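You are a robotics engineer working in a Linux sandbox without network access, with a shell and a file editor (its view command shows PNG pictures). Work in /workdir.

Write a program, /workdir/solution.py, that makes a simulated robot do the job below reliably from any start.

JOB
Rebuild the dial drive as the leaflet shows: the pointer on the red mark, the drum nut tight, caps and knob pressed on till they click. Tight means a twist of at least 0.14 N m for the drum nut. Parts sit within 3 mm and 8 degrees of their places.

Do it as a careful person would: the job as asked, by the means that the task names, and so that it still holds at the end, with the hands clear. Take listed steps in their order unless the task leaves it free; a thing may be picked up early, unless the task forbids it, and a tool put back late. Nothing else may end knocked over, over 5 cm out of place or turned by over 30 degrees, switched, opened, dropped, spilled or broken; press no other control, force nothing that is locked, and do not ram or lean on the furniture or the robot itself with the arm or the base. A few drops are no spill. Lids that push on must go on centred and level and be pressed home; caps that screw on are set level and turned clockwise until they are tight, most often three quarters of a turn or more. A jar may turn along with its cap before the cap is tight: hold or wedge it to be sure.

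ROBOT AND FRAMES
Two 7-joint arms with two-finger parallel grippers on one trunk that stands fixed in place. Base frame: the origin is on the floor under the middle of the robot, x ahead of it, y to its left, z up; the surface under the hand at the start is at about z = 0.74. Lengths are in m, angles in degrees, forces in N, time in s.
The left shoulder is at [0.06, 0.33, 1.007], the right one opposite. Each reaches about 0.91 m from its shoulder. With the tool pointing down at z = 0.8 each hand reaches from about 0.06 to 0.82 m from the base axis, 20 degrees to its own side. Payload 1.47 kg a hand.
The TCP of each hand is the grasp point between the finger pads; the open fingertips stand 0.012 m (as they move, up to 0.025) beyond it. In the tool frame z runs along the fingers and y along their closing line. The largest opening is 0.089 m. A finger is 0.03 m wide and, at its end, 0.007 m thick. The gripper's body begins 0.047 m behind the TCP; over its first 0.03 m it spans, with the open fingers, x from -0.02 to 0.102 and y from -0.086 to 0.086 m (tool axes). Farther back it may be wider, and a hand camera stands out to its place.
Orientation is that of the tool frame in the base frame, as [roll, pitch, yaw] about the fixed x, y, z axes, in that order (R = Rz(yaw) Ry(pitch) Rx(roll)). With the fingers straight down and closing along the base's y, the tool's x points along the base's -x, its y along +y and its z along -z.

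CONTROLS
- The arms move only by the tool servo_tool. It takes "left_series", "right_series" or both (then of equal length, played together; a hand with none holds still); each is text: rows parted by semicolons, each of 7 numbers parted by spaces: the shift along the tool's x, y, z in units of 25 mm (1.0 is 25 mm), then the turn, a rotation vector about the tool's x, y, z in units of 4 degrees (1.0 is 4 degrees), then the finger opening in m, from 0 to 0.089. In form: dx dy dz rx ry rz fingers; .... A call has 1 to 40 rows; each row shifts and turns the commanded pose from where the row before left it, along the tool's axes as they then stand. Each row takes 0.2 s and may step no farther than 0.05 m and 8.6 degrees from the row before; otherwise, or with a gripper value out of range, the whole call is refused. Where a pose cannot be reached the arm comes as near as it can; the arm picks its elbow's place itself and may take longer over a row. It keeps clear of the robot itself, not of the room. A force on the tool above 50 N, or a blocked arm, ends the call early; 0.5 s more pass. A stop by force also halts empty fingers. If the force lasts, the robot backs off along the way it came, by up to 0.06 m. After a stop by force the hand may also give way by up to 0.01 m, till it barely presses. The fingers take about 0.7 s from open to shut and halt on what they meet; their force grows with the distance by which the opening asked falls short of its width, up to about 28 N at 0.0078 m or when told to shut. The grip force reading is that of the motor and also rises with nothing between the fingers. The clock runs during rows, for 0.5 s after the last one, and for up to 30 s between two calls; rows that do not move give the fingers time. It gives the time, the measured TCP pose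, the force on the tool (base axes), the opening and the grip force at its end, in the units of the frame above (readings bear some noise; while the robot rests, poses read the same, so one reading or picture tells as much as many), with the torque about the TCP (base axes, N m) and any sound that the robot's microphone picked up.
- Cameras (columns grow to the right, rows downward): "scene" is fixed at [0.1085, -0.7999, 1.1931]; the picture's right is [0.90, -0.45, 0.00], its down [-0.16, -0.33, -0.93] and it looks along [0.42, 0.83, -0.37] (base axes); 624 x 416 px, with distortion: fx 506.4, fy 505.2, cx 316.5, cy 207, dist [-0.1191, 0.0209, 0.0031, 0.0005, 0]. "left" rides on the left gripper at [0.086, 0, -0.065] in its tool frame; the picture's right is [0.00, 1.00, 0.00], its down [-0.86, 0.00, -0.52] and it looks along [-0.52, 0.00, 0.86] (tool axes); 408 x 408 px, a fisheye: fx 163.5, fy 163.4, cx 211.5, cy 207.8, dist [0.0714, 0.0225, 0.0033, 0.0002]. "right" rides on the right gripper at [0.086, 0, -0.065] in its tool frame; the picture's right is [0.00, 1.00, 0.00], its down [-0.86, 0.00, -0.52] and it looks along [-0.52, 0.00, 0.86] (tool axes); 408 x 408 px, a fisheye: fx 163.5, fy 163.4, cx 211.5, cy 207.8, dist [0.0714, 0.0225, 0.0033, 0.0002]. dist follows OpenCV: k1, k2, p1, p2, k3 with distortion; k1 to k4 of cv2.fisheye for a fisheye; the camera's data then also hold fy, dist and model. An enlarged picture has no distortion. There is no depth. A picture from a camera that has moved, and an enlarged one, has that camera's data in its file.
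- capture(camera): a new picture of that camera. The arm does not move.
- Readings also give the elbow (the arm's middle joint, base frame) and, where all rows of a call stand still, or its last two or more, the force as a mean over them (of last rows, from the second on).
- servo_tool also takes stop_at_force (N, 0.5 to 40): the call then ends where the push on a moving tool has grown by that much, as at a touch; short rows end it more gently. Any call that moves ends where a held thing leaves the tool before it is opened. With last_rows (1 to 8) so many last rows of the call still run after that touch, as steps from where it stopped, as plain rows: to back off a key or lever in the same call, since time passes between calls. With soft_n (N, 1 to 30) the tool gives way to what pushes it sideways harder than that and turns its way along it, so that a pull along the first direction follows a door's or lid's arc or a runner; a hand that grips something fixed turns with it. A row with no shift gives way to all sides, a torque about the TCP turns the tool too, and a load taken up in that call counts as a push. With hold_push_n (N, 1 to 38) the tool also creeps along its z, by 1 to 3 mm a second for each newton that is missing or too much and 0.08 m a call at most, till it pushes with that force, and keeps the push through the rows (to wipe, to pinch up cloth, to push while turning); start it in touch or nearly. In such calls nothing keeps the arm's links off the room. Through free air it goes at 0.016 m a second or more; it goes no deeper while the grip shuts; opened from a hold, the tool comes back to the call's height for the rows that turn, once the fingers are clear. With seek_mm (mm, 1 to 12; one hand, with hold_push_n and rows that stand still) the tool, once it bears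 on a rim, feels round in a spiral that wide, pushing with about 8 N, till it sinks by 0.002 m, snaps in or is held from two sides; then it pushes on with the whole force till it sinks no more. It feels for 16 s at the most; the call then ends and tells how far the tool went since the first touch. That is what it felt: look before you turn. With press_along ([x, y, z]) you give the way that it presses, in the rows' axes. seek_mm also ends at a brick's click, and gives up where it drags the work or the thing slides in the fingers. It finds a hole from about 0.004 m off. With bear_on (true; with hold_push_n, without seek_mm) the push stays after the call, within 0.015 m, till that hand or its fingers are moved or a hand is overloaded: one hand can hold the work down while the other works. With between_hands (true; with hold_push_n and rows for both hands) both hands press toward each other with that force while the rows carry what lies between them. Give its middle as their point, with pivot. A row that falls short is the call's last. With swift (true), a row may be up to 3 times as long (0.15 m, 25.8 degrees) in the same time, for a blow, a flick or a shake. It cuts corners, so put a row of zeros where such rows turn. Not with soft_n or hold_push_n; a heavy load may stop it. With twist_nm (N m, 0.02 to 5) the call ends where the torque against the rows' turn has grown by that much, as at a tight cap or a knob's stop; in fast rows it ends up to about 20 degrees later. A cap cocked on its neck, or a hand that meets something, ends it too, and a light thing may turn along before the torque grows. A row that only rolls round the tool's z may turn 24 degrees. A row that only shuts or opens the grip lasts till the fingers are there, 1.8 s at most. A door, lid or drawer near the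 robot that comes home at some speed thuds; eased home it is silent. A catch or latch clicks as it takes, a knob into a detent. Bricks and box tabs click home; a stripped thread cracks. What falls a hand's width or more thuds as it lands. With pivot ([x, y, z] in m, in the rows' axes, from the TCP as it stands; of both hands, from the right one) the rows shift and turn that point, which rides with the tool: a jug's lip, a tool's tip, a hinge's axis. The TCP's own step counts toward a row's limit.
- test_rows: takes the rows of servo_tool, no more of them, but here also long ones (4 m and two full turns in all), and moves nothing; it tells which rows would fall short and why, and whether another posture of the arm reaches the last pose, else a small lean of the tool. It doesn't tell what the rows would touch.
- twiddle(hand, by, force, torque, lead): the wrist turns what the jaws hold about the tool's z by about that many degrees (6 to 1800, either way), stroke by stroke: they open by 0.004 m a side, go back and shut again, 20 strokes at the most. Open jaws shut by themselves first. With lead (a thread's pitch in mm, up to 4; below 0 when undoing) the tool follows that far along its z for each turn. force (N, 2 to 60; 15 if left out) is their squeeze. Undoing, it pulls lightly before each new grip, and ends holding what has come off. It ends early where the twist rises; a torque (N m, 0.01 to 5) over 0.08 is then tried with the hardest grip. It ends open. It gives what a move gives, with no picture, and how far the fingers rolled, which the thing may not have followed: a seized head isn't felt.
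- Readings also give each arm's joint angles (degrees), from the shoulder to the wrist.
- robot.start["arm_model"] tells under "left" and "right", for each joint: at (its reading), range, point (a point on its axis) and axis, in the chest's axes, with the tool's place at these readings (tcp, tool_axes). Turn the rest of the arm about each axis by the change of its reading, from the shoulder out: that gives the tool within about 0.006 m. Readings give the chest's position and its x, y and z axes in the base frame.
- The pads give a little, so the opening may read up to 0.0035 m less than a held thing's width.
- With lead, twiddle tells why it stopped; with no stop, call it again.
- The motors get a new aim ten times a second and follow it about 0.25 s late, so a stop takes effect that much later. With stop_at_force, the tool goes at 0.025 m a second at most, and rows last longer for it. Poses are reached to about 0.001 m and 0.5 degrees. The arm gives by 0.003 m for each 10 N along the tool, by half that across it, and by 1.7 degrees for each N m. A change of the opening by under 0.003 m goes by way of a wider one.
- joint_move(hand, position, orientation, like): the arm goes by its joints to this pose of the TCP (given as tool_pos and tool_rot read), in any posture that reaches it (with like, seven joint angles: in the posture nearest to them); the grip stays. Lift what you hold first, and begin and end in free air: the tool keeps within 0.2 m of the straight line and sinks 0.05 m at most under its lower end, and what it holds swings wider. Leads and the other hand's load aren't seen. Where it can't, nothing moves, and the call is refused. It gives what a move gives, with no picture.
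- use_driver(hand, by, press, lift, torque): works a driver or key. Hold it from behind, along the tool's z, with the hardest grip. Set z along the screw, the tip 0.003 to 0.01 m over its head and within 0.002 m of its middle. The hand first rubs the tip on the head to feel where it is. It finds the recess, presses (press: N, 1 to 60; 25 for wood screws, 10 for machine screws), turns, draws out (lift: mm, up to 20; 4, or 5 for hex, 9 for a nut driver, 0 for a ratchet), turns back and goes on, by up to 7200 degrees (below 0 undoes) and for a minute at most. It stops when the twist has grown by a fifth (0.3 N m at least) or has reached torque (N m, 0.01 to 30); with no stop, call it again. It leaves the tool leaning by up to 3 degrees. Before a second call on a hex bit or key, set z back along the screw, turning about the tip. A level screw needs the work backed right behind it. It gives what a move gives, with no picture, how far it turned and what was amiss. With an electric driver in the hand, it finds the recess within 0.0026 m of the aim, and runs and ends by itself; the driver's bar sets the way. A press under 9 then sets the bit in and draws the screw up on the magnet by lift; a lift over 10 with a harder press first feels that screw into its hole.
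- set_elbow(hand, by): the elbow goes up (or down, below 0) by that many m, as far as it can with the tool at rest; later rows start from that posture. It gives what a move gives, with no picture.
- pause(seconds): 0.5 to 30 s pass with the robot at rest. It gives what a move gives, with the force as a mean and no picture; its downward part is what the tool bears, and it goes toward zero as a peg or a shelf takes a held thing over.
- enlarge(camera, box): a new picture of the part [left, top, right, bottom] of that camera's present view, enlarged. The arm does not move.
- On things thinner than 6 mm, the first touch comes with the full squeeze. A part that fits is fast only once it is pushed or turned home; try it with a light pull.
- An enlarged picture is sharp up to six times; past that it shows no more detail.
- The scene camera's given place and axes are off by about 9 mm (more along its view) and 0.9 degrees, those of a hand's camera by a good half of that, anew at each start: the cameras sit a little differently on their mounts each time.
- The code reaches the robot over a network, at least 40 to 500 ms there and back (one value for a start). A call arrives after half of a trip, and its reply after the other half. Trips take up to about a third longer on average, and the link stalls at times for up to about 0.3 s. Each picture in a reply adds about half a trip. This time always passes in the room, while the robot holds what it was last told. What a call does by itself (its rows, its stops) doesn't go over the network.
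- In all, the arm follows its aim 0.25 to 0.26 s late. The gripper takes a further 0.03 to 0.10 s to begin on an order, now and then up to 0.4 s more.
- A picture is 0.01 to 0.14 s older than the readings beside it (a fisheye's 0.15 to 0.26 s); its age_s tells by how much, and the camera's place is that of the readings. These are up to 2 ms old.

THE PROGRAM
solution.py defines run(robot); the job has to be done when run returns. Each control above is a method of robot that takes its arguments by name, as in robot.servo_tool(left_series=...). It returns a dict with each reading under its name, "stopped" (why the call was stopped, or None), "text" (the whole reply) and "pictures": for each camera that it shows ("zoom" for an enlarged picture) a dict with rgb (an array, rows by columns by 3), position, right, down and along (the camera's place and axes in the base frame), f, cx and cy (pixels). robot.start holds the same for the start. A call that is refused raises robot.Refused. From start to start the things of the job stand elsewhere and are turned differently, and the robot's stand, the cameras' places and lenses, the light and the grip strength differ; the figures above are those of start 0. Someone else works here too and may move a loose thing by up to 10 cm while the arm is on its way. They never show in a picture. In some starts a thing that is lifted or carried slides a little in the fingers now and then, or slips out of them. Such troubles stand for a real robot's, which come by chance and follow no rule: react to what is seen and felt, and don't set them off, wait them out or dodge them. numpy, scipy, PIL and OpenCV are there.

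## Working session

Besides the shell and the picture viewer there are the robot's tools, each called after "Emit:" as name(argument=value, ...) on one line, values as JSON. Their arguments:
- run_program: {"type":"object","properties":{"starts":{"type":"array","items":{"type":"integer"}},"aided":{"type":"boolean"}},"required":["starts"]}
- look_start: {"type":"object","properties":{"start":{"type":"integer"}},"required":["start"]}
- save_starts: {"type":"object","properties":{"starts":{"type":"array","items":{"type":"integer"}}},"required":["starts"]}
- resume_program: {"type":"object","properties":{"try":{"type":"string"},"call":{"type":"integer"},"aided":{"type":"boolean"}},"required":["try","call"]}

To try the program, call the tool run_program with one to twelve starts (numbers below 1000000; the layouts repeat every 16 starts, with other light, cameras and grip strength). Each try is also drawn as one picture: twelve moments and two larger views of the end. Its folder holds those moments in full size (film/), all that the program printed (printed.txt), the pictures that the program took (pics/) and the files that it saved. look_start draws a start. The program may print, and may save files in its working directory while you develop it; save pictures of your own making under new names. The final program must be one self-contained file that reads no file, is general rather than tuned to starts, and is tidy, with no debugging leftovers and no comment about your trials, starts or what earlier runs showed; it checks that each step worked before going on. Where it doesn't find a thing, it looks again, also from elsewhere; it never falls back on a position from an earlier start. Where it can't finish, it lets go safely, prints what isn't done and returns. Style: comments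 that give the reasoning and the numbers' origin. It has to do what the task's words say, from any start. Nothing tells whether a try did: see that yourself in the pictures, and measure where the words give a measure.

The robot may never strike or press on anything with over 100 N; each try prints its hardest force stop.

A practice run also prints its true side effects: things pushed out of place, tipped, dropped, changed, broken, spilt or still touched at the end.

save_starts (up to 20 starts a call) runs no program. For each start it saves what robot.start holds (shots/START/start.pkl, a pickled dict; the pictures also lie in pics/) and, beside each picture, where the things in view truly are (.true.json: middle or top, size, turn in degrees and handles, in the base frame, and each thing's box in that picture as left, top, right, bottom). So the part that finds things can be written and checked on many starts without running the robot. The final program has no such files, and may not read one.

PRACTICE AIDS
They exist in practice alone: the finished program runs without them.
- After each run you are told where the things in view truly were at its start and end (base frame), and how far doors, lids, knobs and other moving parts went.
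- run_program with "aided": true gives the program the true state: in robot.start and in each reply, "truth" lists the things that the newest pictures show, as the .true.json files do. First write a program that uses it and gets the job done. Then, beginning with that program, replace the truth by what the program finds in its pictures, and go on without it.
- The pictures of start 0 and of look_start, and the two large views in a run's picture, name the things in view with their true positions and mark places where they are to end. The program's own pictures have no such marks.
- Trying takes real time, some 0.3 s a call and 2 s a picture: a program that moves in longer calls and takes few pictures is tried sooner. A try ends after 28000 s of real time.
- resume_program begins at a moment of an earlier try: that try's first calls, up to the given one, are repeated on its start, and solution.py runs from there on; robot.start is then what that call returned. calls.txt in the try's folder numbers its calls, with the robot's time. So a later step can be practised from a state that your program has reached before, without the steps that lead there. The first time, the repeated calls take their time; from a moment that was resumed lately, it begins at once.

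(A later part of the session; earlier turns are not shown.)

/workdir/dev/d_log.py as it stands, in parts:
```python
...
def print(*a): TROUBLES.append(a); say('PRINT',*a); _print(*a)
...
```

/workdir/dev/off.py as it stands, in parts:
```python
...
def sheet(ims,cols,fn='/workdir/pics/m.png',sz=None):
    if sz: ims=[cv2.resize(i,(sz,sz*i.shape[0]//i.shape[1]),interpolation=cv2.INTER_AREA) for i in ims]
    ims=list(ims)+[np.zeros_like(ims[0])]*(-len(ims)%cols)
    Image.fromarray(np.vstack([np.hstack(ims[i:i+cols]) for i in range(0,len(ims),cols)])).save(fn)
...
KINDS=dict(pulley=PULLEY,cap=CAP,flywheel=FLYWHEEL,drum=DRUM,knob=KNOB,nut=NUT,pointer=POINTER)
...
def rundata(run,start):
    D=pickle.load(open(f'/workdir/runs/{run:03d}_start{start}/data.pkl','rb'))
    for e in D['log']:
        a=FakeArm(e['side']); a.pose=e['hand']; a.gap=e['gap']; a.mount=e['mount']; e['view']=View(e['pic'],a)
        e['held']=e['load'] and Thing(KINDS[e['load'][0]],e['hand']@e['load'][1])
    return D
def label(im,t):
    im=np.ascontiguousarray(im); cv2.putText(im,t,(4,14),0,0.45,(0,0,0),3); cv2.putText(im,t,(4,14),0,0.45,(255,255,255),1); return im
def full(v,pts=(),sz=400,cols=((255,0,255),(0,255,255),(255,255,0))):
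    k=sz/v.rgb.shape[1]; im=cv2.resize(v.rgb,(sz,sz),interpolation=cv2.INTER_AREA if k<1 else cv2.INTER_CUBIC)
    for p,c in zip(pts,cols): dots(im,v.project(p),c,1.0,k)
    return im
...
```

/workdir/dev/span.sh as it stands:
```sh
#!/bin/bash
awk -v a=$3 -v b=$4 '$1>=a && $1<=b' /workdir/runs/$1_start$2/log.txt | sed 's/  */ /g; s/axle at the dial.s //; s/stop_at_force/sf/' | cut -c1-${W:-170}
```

```bash
cd /workdir; W=150 dev/span.sh 027 39 150 2100 | grep -E "SCEN|SCRAM|RESULT|PRINT|plan|slide|drag|failed|sf': [68]|TRAVEL" | grep -v "forced" | sed 's/\[[0-9. -]*\] -> (Plan/-> (Plan/' | head -70; W=150 dev/span.sh 027 38 541 583; sed -n 230,242p runs/027_start38/calls.txt
```

```text
 178.7 SCRAMBLED cap 90 <cap [431.7 35.2 757.4] t90F> [([-191.0, -104.0, -14.0], 87)]
 236.3 SCRAMBLED cap 180 <cap [429.4 -37.2 757.1] t180F> [([-119.0, -106.0, -14.0], 180), ([-117.0, -162.0, -14.0], 0)]
 236.3 plan <cap [429.4 -37.2 757.1] t180F> -> (Plan 20.6l w13 a170 h10 r49 x-9 False) 
 302.1 plan <cap [ 380.8 -111.6 757.2] t86> -> (Plan 9.4l w13 a30 h56 r306 x-12 True) 
 336.6 plan <cap [ 380.8 -111.6 757.1] t90F> -> (Plan 9.5l w13 a50 h40 r117 x11 True) 
 361.8 PRINT the cap is not where it was
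 474.1 plan <cap [ 385.4 -184.6 757.1] t90F> -> (Plan 12.1l w13 a40 h50 r301 x-13 True) 
 545.2 RESULT cap ok 309s 3 1 [([-180.0, -113.0, -14.0], 0)]
 545.2 SCENARIO nut wall
 595.8 scenario failed Trouble('the nut is not where it was')
 711.8 SCENARIO pointer rail
 801.7 SCRAMBLED pointer 90 <pointer [451.6 74.1 759.1] t90F> [([-230.0, -86.0, -3.0], 90)]
 865.5 SCRAMBLED pointer 90 <pointer [535.1 -97.5 782. ] t115> [([-60.0, 4.0, 19.0], 111)]
 865.5 slide [27. -0. 0.]
 904.0 drag <pointer [535.1 -97.5 782. ] t115> -> <pointer [562.3 -98. 782. ] t115> 
 915.6 scenario failed Trouble('the pointer is not where it was')
1063.7 SCENARIO cap wall
1122.2 SCRAMBLED cap 90 <cap [432.8 26.9 757.4] t90F> [([-183.0, -104.0, -14.0], 90)]
1172.0 SCRAMBLED cap 90 <cap [447.2 -56.5 757.4] t90F> [([-99.0, -88.0, -14.0], 90)]
1172.0 slide [20. -0. 0.]
1208.0 drag <cap [447.2 -56.5 757.4] t90F> -> <cap [467.1 -56.8 757.4] t90> 
1221.3 SCRAMBLED drag to y -67 <cap [451.1 -57.5 757.1] t90F> [([-99.0, -84.0, -14.0], 87)]
1221.3 slide [16. -0. 0.]
1250.4 drag <cap [451.1 -57.5 757.1] t90F> -> <cap [467. -57.8 757.1] t90> 
1264.0 SCRAMBLED drag to y -67 <cap [456.2 -57.7 757.2] t90F> [([-98.0, -78.0, -14.0], 87)]
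1264.0 plan <cap [456.2 -57.7 757.2] t90F> [ 573.9 -270.2 786.1] -> (None False) 
1264.0 slide [-10. 3. 0.]
1297.1 drag <cap [456.2 -57.7 757.2] t90F> -> <cap [446.5 -55.2 757.2] t90> 
1310.3 plan <cap [456.1 -57.9 756.9] t86> [ 573.9 -270.2 786.1] -> (None False) 
1310.3 slide [-9. 5. 0.]
1343.6 drag <cap [456.1 -57.9 756.9] t86> -> <cap [447.4 -52.9 756.9] t86> 
1356.5 plan <cap [450.4 -58.3 757. ] t86> -> (Plan 10.3r w13 a90 h5 r129 x-8 False) 
1388.2 #501 r {'sf': 6} z787.1 F [0.9, -0.4, 0.0] gap 0.0223 STOP 
1390.6 PRINT a finger met something beside the cap
1544.8 plan <cap [450.1 -57.9 757.4] t90F> -> (Plan 13.6r w13 a90 h1 r130 x-8 False) 
1580.5 plan <cap [450.2 -58. 757.4] t90F> -> (Plan 14.4r w13 a90 h9 r142 x-8 False) 
1603.9 PRINT the fingers closed to 7.6 mm on the cap
1610.9 TRAVEL [447.2 -48.7 840.8] [ 309.6 -388.4 942.8] h0.811 got [ 317. -390.8 932.8] ang 2.6 post [[0.38, 139.347, 46.839], [0.28, 47.24, 84.914]] 
1753.2 plan <cap [456.9 -63.4 757.4] t90F> [ 573.9 -270.2 786.1] -> (None False) 
1753.2 slide [-10. 0. 0.]
1796.0 drag <cap [456.9 -63.4 757.4] t90F> -> <cap [446.9 -63.4 757.4] t90> 
1809.2 plan <cap [452.8 -64. 757.3] t90F> [ 573.9 -270.2 786.1] -> (None False) 
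1809.2 slide [-6. 2. 0.]
1838.1 drag <cap [452.8 -64. 757.3] t90F> -> <cap [447. -62.4 757.3] t90> 
1849.2 plan <cap [448.2 -64. 757.4] t90F> -> (Plan 17.1r w13 a90 h5 r130 x-8 False) 
1907.5 RESULT cap ok 644s 3 2 [([-26.0, -145.0, -14.0], 0)]
1907.5 SCENARIO drum side
1952.8 SCRAMBLED drum 90 <drum [441.2 85.1 780. ] t90F> [([-241.0, -96.0, 9.0], 90)]
1952.8 plan <drum [441.2 85.1 780. ] t90F> -> (Plan 4.6r w58 a30 h60 r53 x3 True) 
2009.6 RESULT drum ok 57s 1 0 [([-171.0, -108.0, -10.0], 0)]
 541.9 recognise 2 (0.7024 <cap [374.5 44.7 757.6] t90F>)
 541.9 recognise 2 (0.03471 <pulley [378.5 46.7 756.2] t0F>)
 541.9 recognise 2 (0.7024 <cap [374.5 44.7 757.6] t90F>)
 541.9 recognise 2 (0.01161 <pointer [371.9 64.5 778.7] t90F>)
 541.9 recognise 2 (0.01328 <flywheel [357.1 64.8 775.4] t90F>)
 541.9 recognise 2 (0.008538 <drum [361.6 51.7 780.5] t90F>)
 541.9 recognise 2 (0.01027 <knob [373. 51. 767.2] t90F>)
 541.9 recognise 2 (0.05048 <nut [370.4 43.4 758.2] t180F>)
 541.9 inspect <cap [375.1 45.1 757.3] t90> -> <cap [374.5 44.7 757.6] t90F> 
 541.9 plan <cap [374.5 44.7 757.6] t90F> [ 558.7 -123.2 786.7] -> (Plan 7.8l w13 a40 h50 r30 x-13 True) 
 569.1 recognise 3 (0.6417 <cap [374.6 44.7 757.6] t90F>)
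 579.8 #238 l {'sf': 6} z784.7 F [0.2, 0.1, -0.5] gap 0.0216 STOP 
 582.6 grasp RAISED Trouble('a finger met something beside the cap')
 582.6 pick RAISED Trouble('a finger met something beside the cap')
 582.6 PRINT a finger met something beside the cap
230 542.0 s enlarge
231 567.8 s servo_tool
232 569.1 s pause
233 569.2 s enlarge
234 574.5 s servo_tool
235 576.0 s servo_tool
236 577.0 s servo_tool
237 578.1 s servo_tool
238 579.8 s servo_tool
239 581.1 s servo_tool
240 582.6 s servo_tool
241 583.9 s servo_tool
242 585.3 s servo_tool
```

```bash
cd /workdir/dev; cat > t56.py <<'E'
from off import *
ims=[]
for st,spans in((38,[(565,570),(700,705)]),(39,[(580,596),(905,916),(1375,1385),(1590,1600),(330,362)])):
  D=rundata(27,st)
  for e in D['log']:
    if any(a<=e['t']<=b for a,b in spans):
        T=[t for t in e['truth'] if t['name'].split()[-1] in KINDS and np.linalg.norm(np.array(t['centre'])-e['point'])<.1]
        print(st,int(e['t']),e['tag'],(e['point']*1000).round(1),[(t['name'].split()[-1],t['centre'],t['tilt']) for t in T],(e['hand'][:3,3]*1000).round(1))
        ims.append(label(full(e['view'],[e['point'][None]],sz=300),f"{st} {e['tag']} {e['t']:.0f}"))
sheet(ims[:12],4)
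E
python3 t56.py; W=150 ./span.sh 027 39 580 596 | head -12;  W=150 ./span.sh 027 39 904 916 | head -4
```

```text
38 569 pick [374.5  44.7 757.6] [('pulley', [0.414, -0.031, 0.755], 0), ('pointer', [0.323, 0.005, 0.759], 0), ('cap', [0.375, 0.045, 0.757], 87)] [385.2  45.9 811.1]
38 702 pick [374.7  44.9 757.5] [('pulley', [0.414, -0.031, 0.755], 0), ('pointer', [0.323, 0.005, 0.759], 0), ('cap', [0.375, 0.045, 0.757], 87)] [383.1  45.8 812.7]
39 336 pick [ 380.8 -111.6  757.2] [('cap', [0.38, -0.112, 0.757], 87), ('cap', [0.373, -0.038, 0.757], 0)] [ 370.7 -118.2  809.9]
39 348 pick [ 380.8 -111.6  757.1] [('cap', [0.385, -0.185, 0.757], 87), ('cap', [0.373, -0.038, 0.757], 0)] [ 373.2 -117.2  813.4]
39 356 inspect [ 380.8 -111.6  757.1] [('cap', [0.385, -0.185, 0.757], 87), ('cap', [0.373, -0.038, 0.757], 0)] [ 378.6 -110.6  838. ]
39 361 inspect [ 380.8 -111.6  757.1] [('cap', [0.385, -0.185, 0.757], 87), ('cap', [0.373, -0.038, 0.757], 0)] [ 379.1 -112.7  838.2]
39 590 inspect [389.9  76.3 761.9] [('cap', [0.423, 0.024, 0.757], 0), ('nut', [0.389, 0.073, 0.762], 90)] [387.3  75.9 843. ]
39 595 inspect [389.9  76.3 761.9] [('cap', [0.423, 0.024, 0.757], 0), ('nut', [0.389, 0.073, 0.762], 90)] [388.   77.7 842.9]
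39 908 inspect [562.3 -98.  782. ] [('pulley', [0.624, -0.165, 0.755], 0), ('pointer', [0.539, -0.098, 0.79], 111)] [559.3 -99.4 862.6]
39 915 inspect [562.3 -98.  782. ] [('pulley', [0.624, -0.165, 0.755], 0), ('pointer', [0.539, -0.098, 0.79], 111)] [561.2 -97.1 863.1]
39 1379 pick [450.4 -58.3 757. ] [('pulley', [0.496, 0.024, 0.755], 0), ('cap', [0.45, -0.058, 0.757], 87), ('cap', [0.373, -0.038, 0.757], 0)] [449.3 -51.3 811.8]
 581.3 #231 r {'sf': 3} z778.3 F [0.0, -0.6, 0.4] gap 0.0223 STOP 
 581.3 lower r [393.9 53.3 779.6] -> -0.001307 
 584.1 set_down r -> None 
 590.1 recognise 1 (0.7291 <nut [389.1 72.6 761.9] t90F>)
 595.8 recognise 2 (0.4643 <nut [388.8 73. 761.9] t90F>)
 595.8 recognise 2 (0.07582 <pulley [391.1 69.2 755.6] t0F>)
 595.8 recognise 2 (0.03451 <cap [395. 75.1 757.2] t90F>)
 595.8 recognise 2 (0.09514 <pointer [389.9 71.2 762.1] t121>)
 595.8 recognise 2 (0.01361 <flywheel [394.9 93.6 774.9] t90F>)
 595.8 recognise 2 (0.01663 <drum [403. 85.3 761.1] t180F>)
 595.8 recognise 2 (-0.00215 <knob [391.3 82.8 761.1] t0F>)
 595.8 recognise 2 (0.4643 <nut [388.8 73. 761.9] t90F>)
 904.0 drag <pointer [535.1 -97.5 782. ] t115> -> <pointer [562.3 -98. 782. ] t115> 
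 908.0 recognise 1 (0.4868 <pointer [534. -98.2 786. ] t111>)
 915.6 recognise 2 (0.3463 <pointer [538.3 -97.5 779.1] t90F>)
 915.6 recognise 2 (0.1265 <pulley [ 556.5 -111.8 775.6] t0F>)
```

View /workdir/pics/m.png

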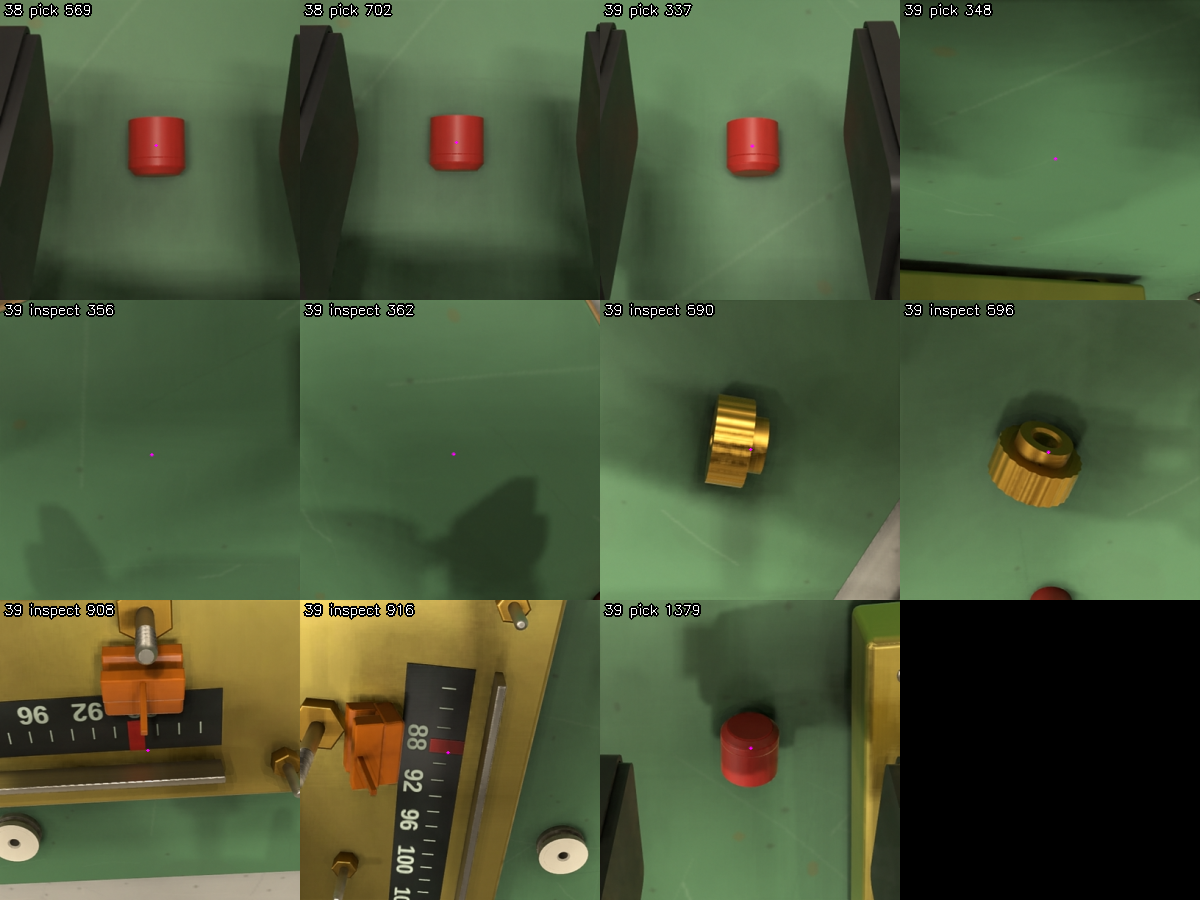

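```bash
cd /workdir; ls; ls dev dev/src; wc -l dev/src/*.py; cat dev/build.sh
```

```text
__pycache__
dev
pics
runs
shots
solution.py
start0
tt.py
dev:
M.pkl
ba.pkl
ba2.pkl
boards.pkl
build.sh
cal.pkl
chk.py
ctx.sh
d_b.py
d_common.py
d_data.py
d_drop.py
d_log.py
d_phys.py
d_reach.py
d_side.py
d_survey.py
d_torque.py
e40.py
e41.py
e42.py
e43.py
e44.py
ed.py
geo.py
insp.pkl
lib.py
lib0.py
mont.py
o0.txt
o1.txt
off.py
posts.pkl
sol_020.py
sol_026.py
span.sh
src
src_026
t1.py
t10.py
t11.py
t12.py
t13.py
t14.py
t15.py
t16.py
t17.py
t18.py
t19.py
t2.py
t20.py
t21.py
t22.py
t23.py
t24.py
t25.py
t26.py
t27.py
t28.py
t29.py
t2lib.py
t3.py
t30.py
t31.py
t32.py
t33.py
t34.py
t35.py
t36.py
t37.py
t38.py
t39.py
t4.py
t41.py
t42.py
t43.py
t44.py
t45.py
t46.py
t47.py
t48.py
t49.py
t5.py
t50.py
t51.py
t52.py
t53.py
t54.py
t55.py
t56.py
t6.py
t7.py
t8.py
t9.py

dev/src:
10_core.py
20_arm.py
25_shapes.py
30_view.py
40_chassis.py
50_parts.py
60_bench.py
70_plan.py
80_job.py
   117 dev/src/10_core.py
   201 dev/src/20_arm.py
   112 dev/src/25_shapes.py
   130 dev/src/30_view.py
   188 dev/src/40_chassis.py
   197 dev/src/50_parts.py
   185 dev/src/60_bench.py
   219 dev/src/70_plan.py
   623 dev/src/80_job.py
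  1972 total
#!/bin/bash
# build.sh [driver]: concatenates src (and a dev driver that overrides run)
cd /workdir/dev; cat src/*.py > lib.py; cat lib.py "$@" > ../solution.py; python3 -m py_compile ../solution.py
```

```bash
cd /workdir/dev/src; cat 80_job.py
```

```text
# ---------------------------------------------------------------- looking

class Observer:
    """Moves the arms about, one at a time, and keeps the picture of the bench up to date."""

    def __init__(self, robot):
        self.robot = robot
        self.arms = [Arm(robot, "left"), Arm(robot, "right")]
        self.out = list(self.arms)  # the arms that are over the board
        self.bench, self.red_mark = None, None
        self.missing = collections.Counter({PULLEY: 3, CAP: 3, POINTER: 1, FLYWHEEL: 1, DRUM: 1, KNOB: 1, NUT: 1})
        self.surveys = 0

    def drive(self, arm, goal):
        """Travel just high enough.  An arm that falls short twice has wound itself up and gets a fresh posture."""
        for attempt in range(3):
            try:
                return arm.travel(goal, Terrain(self.bench).safe_height(arm, goal))
            except OutOfReach:
                if attempt == 2:
                    arm.unreached.append(goal)
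                    raise
            if attempt == 1:
                arm.line(shift(z=0.04) @ arm.aim)
                arm.line(shift(*0.1 * unit(arm.shoulder - arm.aim[:3, 3]) + 0.05 * UP) @ arm.aim)
                point = (0.42, arm.sign * 0.2, 1.04)
                arm.reset_posture(hand_frame(point, arm.yaw_for(point, 50)))

    def park(self, arm):
        point = (0.27, arm.sign * 0.56, 1.06)
        self.drive(arm, hand_frame(point, arm.yaw_for(point, 40)))
        self.out.remove(arm)

    def go(self, arm, goal):
        for other in list(self.out):
            if other is not arm:
                self.park(other)
        self.out = [arm]
        self.drive(arm, goal)

    def choice_of_arms(self):
        """The arms with their handicaps: the one that is out already goes first."""
        return [(arm, 0.0 if arm in self.out else 0.6) for arm in self.arms]

    def face(self, point, distance, roll=30, lean=0, arm=None, unlike=()):
        """Aim a camera at the point, at about this roll and lean, and from another side than the `unlike` views."""
        terrain, options = Terrain(self.bench), []
        for candidate, handicap in [(arm, 0.0)] if arm else self.choice_of_arms():
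            for change, back in itertools.product(range(-80, 121, 20), (0, 0.04)):
                frames = candidate.frames_to_see(point, distance + back, roll + change, lean)
                cost = terrain.cost(candidate, frames, (OPEN,)) + 0.3 * np.arange(len(frames))
                for view in unlike:
                    cost += 20 * np.maximum(-(frames @ CAMERA)[:, :3, 2] @ unit(view.eye - point) - 0.8, 0)
                cost += handicap + abs(change) / 40 + back / 0.04
                options.append((cost.min(), candidate, frames[cost.argmin()]))
        cost, arm, frame = min(options, key=lambda option: option[0])
        if cost == np.inf:
            raise OutOfReach(f"no camera gets a view of {np.round(point, 3)}")
        if not arm.load:
            arm.gap_asked = OPEN
        self.go(arm, frame)
        return arm

    def see(self, point, distance, radius, *how, **more):
        return self.face(point, distance, *how, **more).look(point, radius)

    def get_bearings(self):
        """Find the chassis and the board from high up, then calibrate both cameras on the dial."""
        views, self.out = [], list(self.arms)
        for ahead, aside in ((0.48, 0.17), (0.38, 0.2), (0.56, 0.2)):
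            for arm in self.arms:
                point = (ahead, arm.sign * aside - 0.04, 1.06)
                arm.reset_posture(hand_frame(point, arm.yaw_for(point, 30)))
            views += [arm.look((ahead + 0.09, arm.pose[1, 3] - arm.sign * 0.03, TABLE_Z), 0.28) for arm in self.arms]
            middle = (0.57, -0.05, TABLE_Z + BOARD_THICK + PLATE_THICK)
            score, chassis = max((search_dial(view, middle, 0.3, range(0, 360, 6), 4 * MM) for view in views[-2:]),
                                 key=lambda found: found[0])
            if score > 0.45:  # the chassis scores 0.55 to 0.7, other things about 0.25
                break
        else:
            raise Trouble("the chassis is nowhere to be seen")
        self.bench, sightings = Bench(chassis, find_board(views, chassis)), []
        for arm in self.arms:
            count = 0
            for roll, lean, along in ((25, 8, 0), (30, -30, 1), (90, 0, -1), (150, -8, 1), (60, -15, -1), (120, -15, 0),
                                      (200, 0, 0), (45, 0, 1)):
                # Without a shift along the dial, a turn of the camera would pass for one of the chassis.
                self.face(apply(chassis, DIAL_MIDDLE + (0.08 * along, 0, 0)), 0.21, roll, lean, arm)
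                view = arm.look(apply(chassis, DIAL_MIDDLE), 0.1)
                found = find_dial(view, chassis, 0.03, rises=range(-12, 13, 6))  # as much as a mount can be off
                if found:
                    sightings.append((view, found[1]))
                    chassis = self.bench.chassis = calibrate(chassis if sightings[1:] else found[0], sightings)[0]
                    count += 1
                if count == 5:
                    break
            if count < 3:
                raise Trouble(f"the {arm.side} camera does not make out the dial")
        marks = [find_red_mark(view, chassis) for view, _ in sightings]
        if not any(mark is not None for mark in marks):
            raise Trouble("the red mark is not to be seen")
        self.red_mark = np.median([mark for mark in marks if mark is not None])
        self.bench.board = find_board(views, chassis)

    def survey(self):
        """Look over the board and 0.1 m round it for the parts that are still missing, in twelve pictures
        that overlap.  Each new survey looks from other sides."""
        near_roll, far_roll, ahead = ((90, 30, 0), (140, 70, 0.02), (50, 110, -0.02))[self.surveys % 3]
        self.surveys += 1
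        views = []
        for arm in sorted(self.arms, key=lambda arm: arm not in self.out):
            for column, rows in ((1, (-1, 0, 1)), (1 / 3, (1, 0, -1))):
                for row in rows:
                    point = apply(self.bench.board, (ahead + 0.15 * row, arm.sign * column * 0.265, 0))
                    views.append(self.see(point, 0.29, 0.125, near_roll if row < 0 else far_roll, -10, arm))
        self.bench.board = refine_board(self.bench.board, views)
        loose = self.bench.loose = []
        for score, thing in self.bench.finds(views, +self.missing):
            wanted = sum(other.shape is thing.shape for other in loose) < self.missing[thing.shape]
            if wanted and all(max(thing.overlap([other]), other.overlap([thing])) < 0.1 for other in loose):
                if score > 0.6 and thing.standing:
                    loose.append(thing)
                else:  # a chance fit would stand in the way of later plans
                    with contextlib.suppress(OutOfReach):
                        self.inspect(thing)

    def replace(self, thing, seen):
        self.bench.loose[:] = [other for other in self.bench.loose if other is not thing] + [seen] * bool(seen)

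    def inspect(self, thing):
        """Look at a part closely, from two sides unless it plainly stands.  Returns it, or None if it is not there."""
        kind, point, others = thing.shape, thing.middle, self.bench.things(thing)
        views = []
        for _ in range(2):
            views.append(self.see(point, 0.17, kind.radius + 0.025, unlike=views))
            evidence, seen = self.bench.recognise(kind, views, point, 0.018, 6, others, thing)
            if seen.standing and evidence > 0.68:
                break
        else:
            for rival in +self.missing:
                rival_evidence, rival_seen = self.bench.recognise(rival, views, point, 0.018, 4, others)
                if rival_evidence > evidence + 0.08:
                    evidence, seen = rival_evidence, rival_seen
        seen.views = views
        if evidence < 0.5 or seen.overlap(others[2:]) > 0.15:
            seen = None
        self.replace(thing, seen)
        return seen if seen and seen.shape is kind else None

    def find(self, kind):
        """A loose part of this kind; of several, the rightmost, as the axles are filled from the right."""
        for surveys in range(4):
            if surveys:
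                self.survey()
            for thing in sorted(self.bench.loose, key=lambda thing: thing.middle[1]):
                if thing.shape is kind:
                    thing = thing if thing.views or thing.standing else self.inspect(thing)
                    if thing:
                        return thing
        raise GiveUp(f"no {kind.name} is to be found")

    def in_the_way(self, arm):
        return self.bench.fitted + ([arm.held()] if arm.load else [])

    def update_chassis(self, frame, points):
        """Take a new sighting over where it differs by more than a single picture's error."""
        if np.linalg.norm(apply(frame @ inv(self.bench.chassis), points) - points, axis=-1).max() > 0.9 * MM:
            self.bench.move_chassis(frame)

    def locate_chassis(self, arm=None):
        """Look at the dial where it was, and if it is not there, all round from higher up."""
        guess = self.bench.chassis
        for roll in (30, 100, 60):
            view = self.see(apply(guess, DIAL_MIDDLE), 0.21, 0.1, roll, 0, arm)
            found = find_dial(view, guess, 0.02, self.in_the_way(view.arm))
            if found:
                return self.update_chassis(place_chassis(view, *found), apply(guess, [axle.foot for axle in AXLES]))
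            view = self.see(guess[:3, 3], 0.36, 0.24, roll, -10, arm)
            guess = search_dial(view, guess[:3, 3], 0.13, range(0, 360, 6), 4 * MM)[1]
        raise Trouble("the chassis is not where it was, and cannot be found")

    def glance_at_dial(self, arm, point):
        """Check without moving where the chassis stands near this point.  False if enough of the dial should be
        in sight, and is not."""
        chassis, things = self.bench.chassis, self.in_the_way(arm)
        along = np.clip(apply(inv(chassis), point)[0], -0.04, 0.04)
        view = arm.look(apply(chassis, DIAL_MIDDLE + (along, 0, 0)), 0.075)
        match = lock_on_dial(view, chassis, things, rough=False)
        if match:
            self.update_chassis(place_chassis(view, chassis, match), point)
        return bool(match) or (dial_marks_in_sight(view, chassis, things) & DIAL_TICKS).sum() < 14

    def check_load(self, arm):
        """See how the part sits in the fingers now.  The pads centre it and square it up, so it can only have
        slid or pitched between them.  What shows along the closing line is the camera's error."""
        kind, expected = arm.load.shape, arm.held()
        view = arm.look(expected.middle, kind.radius + 0.012)
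        closing = arm.pose[:3, 1]
        level = unit(np.cross(closing, UP))
        down = np.cross(closing, level)
        freedom = np.array([np.r_[way, 0, 0, 0] for way in (level, down, closing)] + [np.r_[0, 0, 0, closing]])
        slides = [way * length * MM for length in (3, 6, 9, 12) for way in (down, level, -level)]
        rated = []
        for slide, pitch in itertools.product([0 * down] + slides, (0, -12, 12)):
            start = shift(*expected.middle + slide) @ turn(closing, pitch) @ shift(*-expected.middle)
            seen = fit(Thing(kind, start @ expected.pose), [view], (), freedom, stay=(0.3, 0, 0.3, 0))
            # Of fits that are about as good, the one with the least change is the likeliest.
            change = np.linalg.norm(seen.middle - expected.middle) / (4 * MM) + seen.turn_from(expected) / 5
            rated.append((seen.evidence([view]) - 0.01 * change, seen))
        evidence, seen = max(rated, key=lambda item: item[0])
        if evidence > 0.3:
            arm.load = Thing(kind, inv(arm.pose) @ shift(*closing * ((expected.middle - seen.middle) @ closing)) @ seen.pose)
        return evidence > 0.3

    def check_seat(self, views, kind, seat):
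        """The part on its seat as the pictures show it, or None.  A post leaves it free to rise and little else;
        on the rail it can also slide and rock."""
        others = [thing for thing in self.bench.fitted if np.linalg.norm(thing.pose[:2, 3] - seat[:2, 3]) > MM
                  or thing.pose[2, 3] > seat[2, 3] + MM] + [Thing(FITTINGS, self.bench.chassis)]
        freedom = np.array([np.r_[way, 0, 0, 0] for way in seat[:3, :3].T] + [np.r_[0, 0, 0, seat[:3, 1]]])
        firm = 20 if len(views) == 1 else 1  # one picture hardly tells a rise from a shift
        freedom, stay, slides = (freedom[:3], (firm, firm, 0), [0]) if kind.round else (freedom, (1, firm, 0, 0), (0, -4, 4))
        tried = [fit(Thing(kind, seat @ shift(slide * MM, 0, rise * MM)), views, others, freedom, stay=stay)
                 for rise in (0, 3, 6, 9) for slide in slides]
        seen = max(tried, key=lambda thing: thing.evidence(views, others))
        seen.views = views
        return seen if seen.evidence(views, others) > 0.4 else None


# ---------------------------------------------------------------- fitting the parts

# The leaflet's steps 2 to 6: the part, its post, and the height of its underside above the plate in mm.
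def steps_of_leaflet(chassis):
    axles = sorted(AXLES, key=lambda post: apply(chassis, post.foot)[1])
    return ([(PULLEY, axle, 6) for axle in axles] + [(CAP, axle, 15) for axle in axles] + [(POINTER, None, 2.5)]
            + [(FLYWHEEL, DRIVE_SHAFT, 4), (DRUM, DRUM_SHAFT, 6), (KNOB, DRIVE_SHAFT, 18), (NUT, DRUM_SHAFT, 26)])


HOVER = 12 * MM  # more than a part can slide and still be held


class Fitter(Observer):
    def seat(self, step):
        _, post, height = step
        foot = post.foot if post else np.array([self.red_mark, RAIL_Y, 0])
        return self.bench.chassis @ shift(*foot + height * MM * UP)

    def resting_places(self, terrain, thing):
        spots = terrain.free_spots(thing.shape.radius + 8 * MM, self.arms, 4)
        if not spots:
            raise GiveUp(f"there is no room on the board for the {thing.shape.name}")
        return resting_poses(thing, spots, self.bench.chassis)

    def plan(self, thing, seat):
        """How to take the part (None if the fingers cannot get round it), and whether it can go straight to its
        seat or is better put down once more."""
        kind, terrain, arms = thing.shape, Terrain(self.bench, thing), self.choice_of_arms()
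        direct = plan_move(terrain, arms, thing, spun(kind, seat))
        if direct.cost < 4:
            return direct, True
        poses, costs = self.resting_places(terrain, thing)
        relay = plan_move(terrain, arms, thing, poses, costs)
        if min(direct.cost, relay.cost) == np.inf:
            return None, False
        onward = plan_move(terrain, arms, Thing(kind, poses[0]), spun(kind, seat))
        if min(direct.cost, relay.cost + onward.cost) == np.inf:
            raise Trouble(f"the fingers find no way to bring the {kind.name} to its seat")
< truncated lines 268-312 >
...(30, 300, 15)],
                                    0.0, np.linspace(0 * slide, slide, 5), thing)
        self.touch(arm, hand, 3)
        arm.line(shift(*slide) @ arm.aim, 0.002, hold=2, stop_at_force=8)
        arm.line(shift(z=0.025) @ arm.aim, 0.008)
        moved = Thing(thing.shape, shift(*slide) @ thing.pose)
        self.replace(thing, moved)
        return moved

    def grasp(self, plan, thing, hand, hover):
        """Feel the way from the hover to the grip, shut the fingers and come back."""
        arm, name, fault = plan.arm, thing.shape.name, None
        depth = thing.top + 5 * MM - apply(hand, hand_points(plan.width)[0])[:, 2].min()
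        above = between(hand, hover, min(1.0, depth / (hover - hand)[2, 3]))
        self.bench.failed.append(hand)  # until it has proved good
        arm.gap_asked = plan.width + SPARE
        arm.line(hover, hold=2)
        for goal in (above, hand):
            if arm.line(goal, 0.004, stop_at_force=6) and arm.pose[2, 3] > goal[2, 3] + 1.2 * MM:
                fault = f"a finger met something beside the {name}"
                break
            arm.home_in(goal, 0.7 * MM)
        else:
            arm.fingers(0)
            if not -3.5 * MM < arm.gap - plan.width < 1.5 * MM:  # the pads give by up to 3.5 mm
                fault = f"the fingers closed to {arm.gap / MM:.1f} mm on the {name}"
        if fault:
            arm.fingers(plan.width + SPARE)
            arm.line(hover, 0.008)
            raise Trouble(fault)
        self.replace(thing, None)
        arm.width = plan.width
        arm.load = Thing(thing.shape, shift(*(inv(arm.pose) @ hand)[:3, 3] * (1, 0, 1)) @ inv(plan.grip))
        # First straight up, as the part may lie against the board's edge.
        raised = shift(z=BOARD_THICK + MM) @ arm.aim
        arm.play(arm.path(arm.aim, raised, 0.006) + [raised] + arm.path(raised, hover, 0.01))
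        self.bench.failed.pop()

    def carry(self, arm, poses, extra, height):
        """Bring the load to this height above the best of the poses.  Returns that pose, or None if none suits."""
        cost, pose = best_poses(Terrain(self.bench), arm, poses, extra, arm.width, inv(arm.load.pose)[None])
        if cost[0] == np.inf:
            return None
        self.go(arm, shift(z=height) @ pose[0] @ inv(arm.load.pose))
        self.still_holding(arm)
        return pose[0]

    def still_holding(self, arm):
        if arm.gap < arm.width - 4 * MM:
            name, arm.load = arm.load.shape.name, None
            raise Trouble(f"the {name} slipped out of the fingers")

    def lower(self, arm, hand, force):
        """Down until the load bears with this force; where it binds sideways, give way and go on.
        Returns how far the hand is still above its goal."""
        arm.rest()
        weight = arm.force
        for _ in range(4):
            arm.line(shift(z=hand[2, 3] - 4 * MM - arm.aim[2, 3]) @ arm.aim, 0.002, stop_at_force=force)
            sideways = (arm.force - weight) * (1, 1, 0)
            if arm.pose[2, 3] < hand[2, 3] + 1.6 * MM or np.linalg.norm(sideways) < 1.5:
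                break
            arm.line(shift(*0.15 * MM * sideways) @ arm.aim, hold=1)  # the arm gives 0.15 mm a newton across the tool
        return arm.pose[2, 3] - hand[2, 3]

    def let_go(self, arm):
        """Open, and rise until the fingers are clear of the part."""
        top = arm.held().top
        arm.fingers(arm.width + SPARE)
        arm.load = None
        tips = apply(arm.pose, hand_points(arm.width)[0])[:, 2].min()
        arm.line(shift(z=max(0.0, top - tips) + 0.012) @ arm.aim, 0.008)

    def set_down(self, arm):
        """Put the load down on a free spot of the board, as upright as the grip allows."""
        kind = arm.load.shape
        for _ in range(2):
            poses, costs = self.resting_places(Terrain(self.bench), arm.held())
            # Where it sits deeper in the fingers than planned, they reach the board first and it drops the last 3 mm.
            pose = self.carry(arm, np.r_[poses, shift(z=3 * MM) @ poses], np.r_[costs, costs + 3], HOVER)
            before = arm.load
            if pose is not None:
                self.check_load(arm)
                if apart(before.pose, arm.load.pose)[1] < 6:
                    break
        else:  # just as it hangs
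            held = arm.held().pose
            lowest = apply(held, kind.surface)[:, 2].min()
            pose = shift(*(poses[0] - held)[:2, 3], self.bench.board[2, 3] - lowest) @ held
            self.go(arm, shift(z=3 * HOVER) @ pose @ inv(arm.load.pose))
        self.lower(arm, pose @ inv(arm.load.pose), 3)
        self.let_go(arm)
        thing = self.bench.laid_flat(Thing(kind, pose))
        thing.flat = tilt(pose) < 1  # else it has dropped onto its foot and needs a look
        self.bench.loose.append(thing)

    def insert(self, arm, step):
        """Put the load on its post or on the rail, and press it home if it is one that clicks."""
        kind, post, height = step
        entry = (post.top if post else RAIL_HEIGHT) - height * MM  # how far it slides on
        lost = False
        for attempt in range(5):
            if lost:
                self.locate_chassis(arm)
            if self.carry(arm, spun(kind, self.seat(step)), 0.0, entry + HOVER) is None:
                return False
            if not self.glance_at_dial(arm, self.seat(step)[:3, 3]) and not lost:
                lost = True
                continue
            if not self.check_load(arm):
                raise Trouble(f"the {kind.name} does not sit in the fingers as it was taken")
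            hand = aligned(kind, self.seat(step), arm.held().pose) @ inv(arm.load.pose)
            if Terrain(self.bench).cost(arm, hand[None], (arm.width, arm.width + SPARE))[0] == np.inf:
                lost = False
                continue
            above = shift(z=entry + 3 * MM) @ hand
            arm.line(shift(z=HOVER - 3 * MM) @ above)
            arm.line(above, 0.004, stop_at_force=5)
            arm.home_in(above, 0.4 * MM)
            arm.heard = ""
            left = self.lower(arm, hand, 5)
            if left > entry - 3 * MM and attempt:
                arm.play([], hold=2, hold_push_n=8, seek_mm=4, press_along=(-arm.pose[2, :3]).tolist())
                arm.aim = arm.pose
                left = self.lower(arm, hand, 5)
            self.still_holding(arm)
            if left < entry - 3 * MM and arm.reply["stopped"]:
                break
            arm.line(shift(z=entry + HOVER - left) @ arm.aim, 0.005, hold=1)
            lost = not lost
        else:
            raise Trouble(f"the {kind.name} does not go on")
        for force in (14, 24) if kind in (CAP, KNOB) else ():
            if not clicked(arm):  # the arm gives 0.3 mm a newton along the tool
                arm.line(shift(z=-2 * MM - 0.3 * MM * force) @ arm.aim, 0.001, stop_at_force=force)
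        self.let_go(arm)
        return True

    def best_frame(self, frames_for, gap, shifts=(0.02 * UP,), but=None):
        """The arm and hand frame that suit best at all these shifts, of those that the function offers each arm."""
        terrain, options = Terrain(self.bench, but), []
        for arm, handicap in self.choice_of_arms():
            frames = np.array(frames_for(arm))
            cost = np.max([terrain.cost(arm, shift(*way) @ frames, (gap,)) for way in shifts], 0) + handicap
            options.append((cost.min(), arm, frames[cost.argmin()]))
        cost, arm, frame = min(options, key=lambda option: option[0])
        if cost == np.inf:
            raise OutOfReach("neither hand has room there")
        return arm, frame

    def touch(self, arm, hand, force):
        """Come down with shut fingers, to about this hand frame, until they bear with the force."""
        arm.gap_asked = 0.0
        self.go(arm, shift(z=0.012) @ hand)
        arm.home_in(shift(z=0.012) @ hand, 0.7 * MM)
        arm.heard = ""
        self.lower(arm, shift(z=-4 * MM) @ hand, force)

    def press(self, thing):
        """Press on a cap or the knob with the shut fingers."""
        top = apply(thing.pose, thing.shape.height * UP)
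        arm, hand = self.best_frame(lambda arm: [tips_on(top, arm.yaw_for(top, roll), lean)
                                                 for lean in (0, 10, 20) for roll in (30, 60, 90)], 0.0)
        self.touch(arm, hand, 4)
        for force in (18, 32):
            if not clicked(arm):
                arm.line(shift(z=-2 * MM - 0.3 * MM * force) @ arm.aim, 0.001, stop_at_force=force)
        arm.line(shift(z=0.025) @ arm.aim, 0.008)
        arm.fingers(0.05)
        return arm

    def tighten(self, step, nut):
        """Screw the nut down its thread of 1 mm pitch.  The twist builds up over the last 30 degrees, and the wrist
        reads it only to 0.05 N m.  So a stop at 0.2 N m shows that the nut is down, and a last pull of 0.3 N m,
        about all that the pads hold, puts it well past the 0.14 asked for."""
        down = False
        for _ in range(9):
            # The fingertips stay 2.5 mm above the knurl's lower edge, well clear of the drum's hub.
            point = np.r_[nut.pose[:2, 3], nut.pose[2, 3] + 6.5 * MM + fingertip(0.022)]
            arm, hand = self.best_frame(lambda arm: [hand_frame(point, arm.yaw_for(point, 50))], 0.034)
            arm.gap_asked = 0.034
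            self.go(arm, shift(z=0.015) @ hand)
            arm.home_in(shift(z=0.015) @ hand, 0.7 * MM)
            if arm.line(hand, 0.004, stop_at_force=6):
                raise Trouble("a finger met something beside the nut")
            arm.home_in(hand, 0.35 * MM)
            by, torque = (150, 0.3) if down else (1800, 0.2)
            reply = arm.note(arm.robot.twiddle(hand=arm.side, by=by, force=20, torque=torque, lead=1.0))
            arm.aim = arm.pose
            arm.line(shift(z=0.02) @ arm.aim, 0.008)
            nut = self.examine(step, arm)
            if not nut:
                raise Trouble("the nut has come off its shaft")
            if down and seated(nut, self.seat(step)):
                return True
            down = "torque" in (reply["stopped"] or "") and seated(nut, self.seat(step))
        raise GiveUp("the nut does not screw down")

    def examine(self, step, arm=None):
        """The part on its seat, or None.  Unless one picture shows it well seated, the chassis is located anew,
        as pressing can shift it, and a second picture is taken from the side."""
        kind = step[0]
        point, radius = apply(self.seat(step), kind.middle), kind.radius + 0.02
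        views = [arm.look(point, radius) if arm else self.see(point, 0.17, radius)]
        self.glance_at_dial(views[0].arm, point)
        seen = self.check_seat(views, kind, self.seat(step))
        if not (seated(seen, self.seat(step)) or kind is NUT and seen and seen.evidence(views) > 0.6):
            self.locate_chassis()
            views.append(self.see(apply(self.seat(step), kind.middle), 0.17, radius, 70, unlike=views))
            seen = self.check_seat(views, kind, self.seat(step))
        return seen

    def finish(self, step, arm=None):
        """Check the part, and press or screw it home.  Returns whether it is fitted, and the part if it is there."""
        kind = step[0]
        for attempt in range(3):
            heard = arm and clicked(arm)
            seen, seat = self.examine(step, arm), self.seat(step)
            if not seen:
                break
            if kind is NUT:
                return self.tighten(step, seen), seen
            if seated(seen, seat) and (heard or attempt or kind not in (CAP, KNOB)):
                return True, seen
            if attempt == 2 or np.linalg.norm((seen.pose - seat)[:2, 3]) > 1.8 * MM:
                break
            arm = self.press(seen)
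        return False, seen

    def free_hands(self):
        for arm in list(self.out):
            if arm.load and arm.gap > arm.width - 4 * MM:
                self.set_down(arm)
            arm.load = None
            arm.fingers(max(arm.gap + SPARE, arm.gap_asked))
            arm.line(shift(z=0.03) @ arm.aim, 0.01)

    def do(self, step, in_doubt=False):
        """Fit one part.  After any trouble, take stock anew: the part may be on its seat, or anywhere."""
        kind = step[0]
        for _ in range(20):
            try:
                if in_doubt:
                    self.free_hands()
                    self.locate_chassis()
                    fitted, seen = self.finish(step)
                else:
                    arm, direct = self.pick(self.find(kind), self.seat(step))
                    if not (direct and self.insert(arm, step)):
                        self.set_down(arm)
                        continue
                    fitted, seen = self.finish(step, arm)
                if fitted:
                    break
                if seen:
                    self.bench.loose.append(seen)  # to be taken off and put on anew
                else:
                    self.survey()
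                in_doubt = False
            except (Trouble, self.robot.Refused) as trouble:
                print(f"{kind.name}: {trouble}; looking again")
                in_doubt = True
        else:
            raise GiveUp(f"the {kind.name} could not be fitted")
        self.bench.fitted.append(Thing(kind, self.seat(step)))
        self.missing[kind] -= 1

    def persist(self, action):
        for _ in range(3):
            try:
                return action()
            except (Trouble, self.robot.Refused) as trouble:
                print(f"{trouble}; trying again")
        raise GiveUp("three tries did not help")

    def rebuild(self):
        self.persist(self.get_bearings)
        self.persist(self.survey)
        steps = steps_of_leaflet(self.bench.chassis)
        for step in steps:
            self.do(step)
        # The pointer alone is not held by anything, and the fingers have since worked next to it.
        self.bench.fitted = [thing for thing in self.bench.fitted if thing.shape is not POINTER]
        self.missing[POINTER] += 1
        self.do(next(step for step in steps if step[0] is POINTER), in_doubt=True)

    def withdraw(self):
        if self.bench:  # else the hands have never come down
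            self.free_hands()
            for arm in list(self.out):
                self.park(arm)


def seated(thing, seat):
    """Within 1.8 mm and 5 degrees: the job allows 3 mm and 8 degrees, and the pictures err by up to 1 mm."""
    return bool(thing) and np.all(np.less(apart(thing.pose, seat), (1.8 * MM, 5)))


def clicked(arm):
    return "snap" in arm.heard or "click" in arm.heard


def run(robot):
    fitter = Fitter(robot)
    try:
        fitter.rebuild()
    except GiveUp as why:
        print(f"Stopped, as {why}.  Not fitted:", ", ".join(kind.name for kind in fitter.missing.elements()))
    try:
        fitter.persist(fitter.withdraw)
    except GiveUp as why:
        print(f"The hands could not be drawn back, as {why}.")
```

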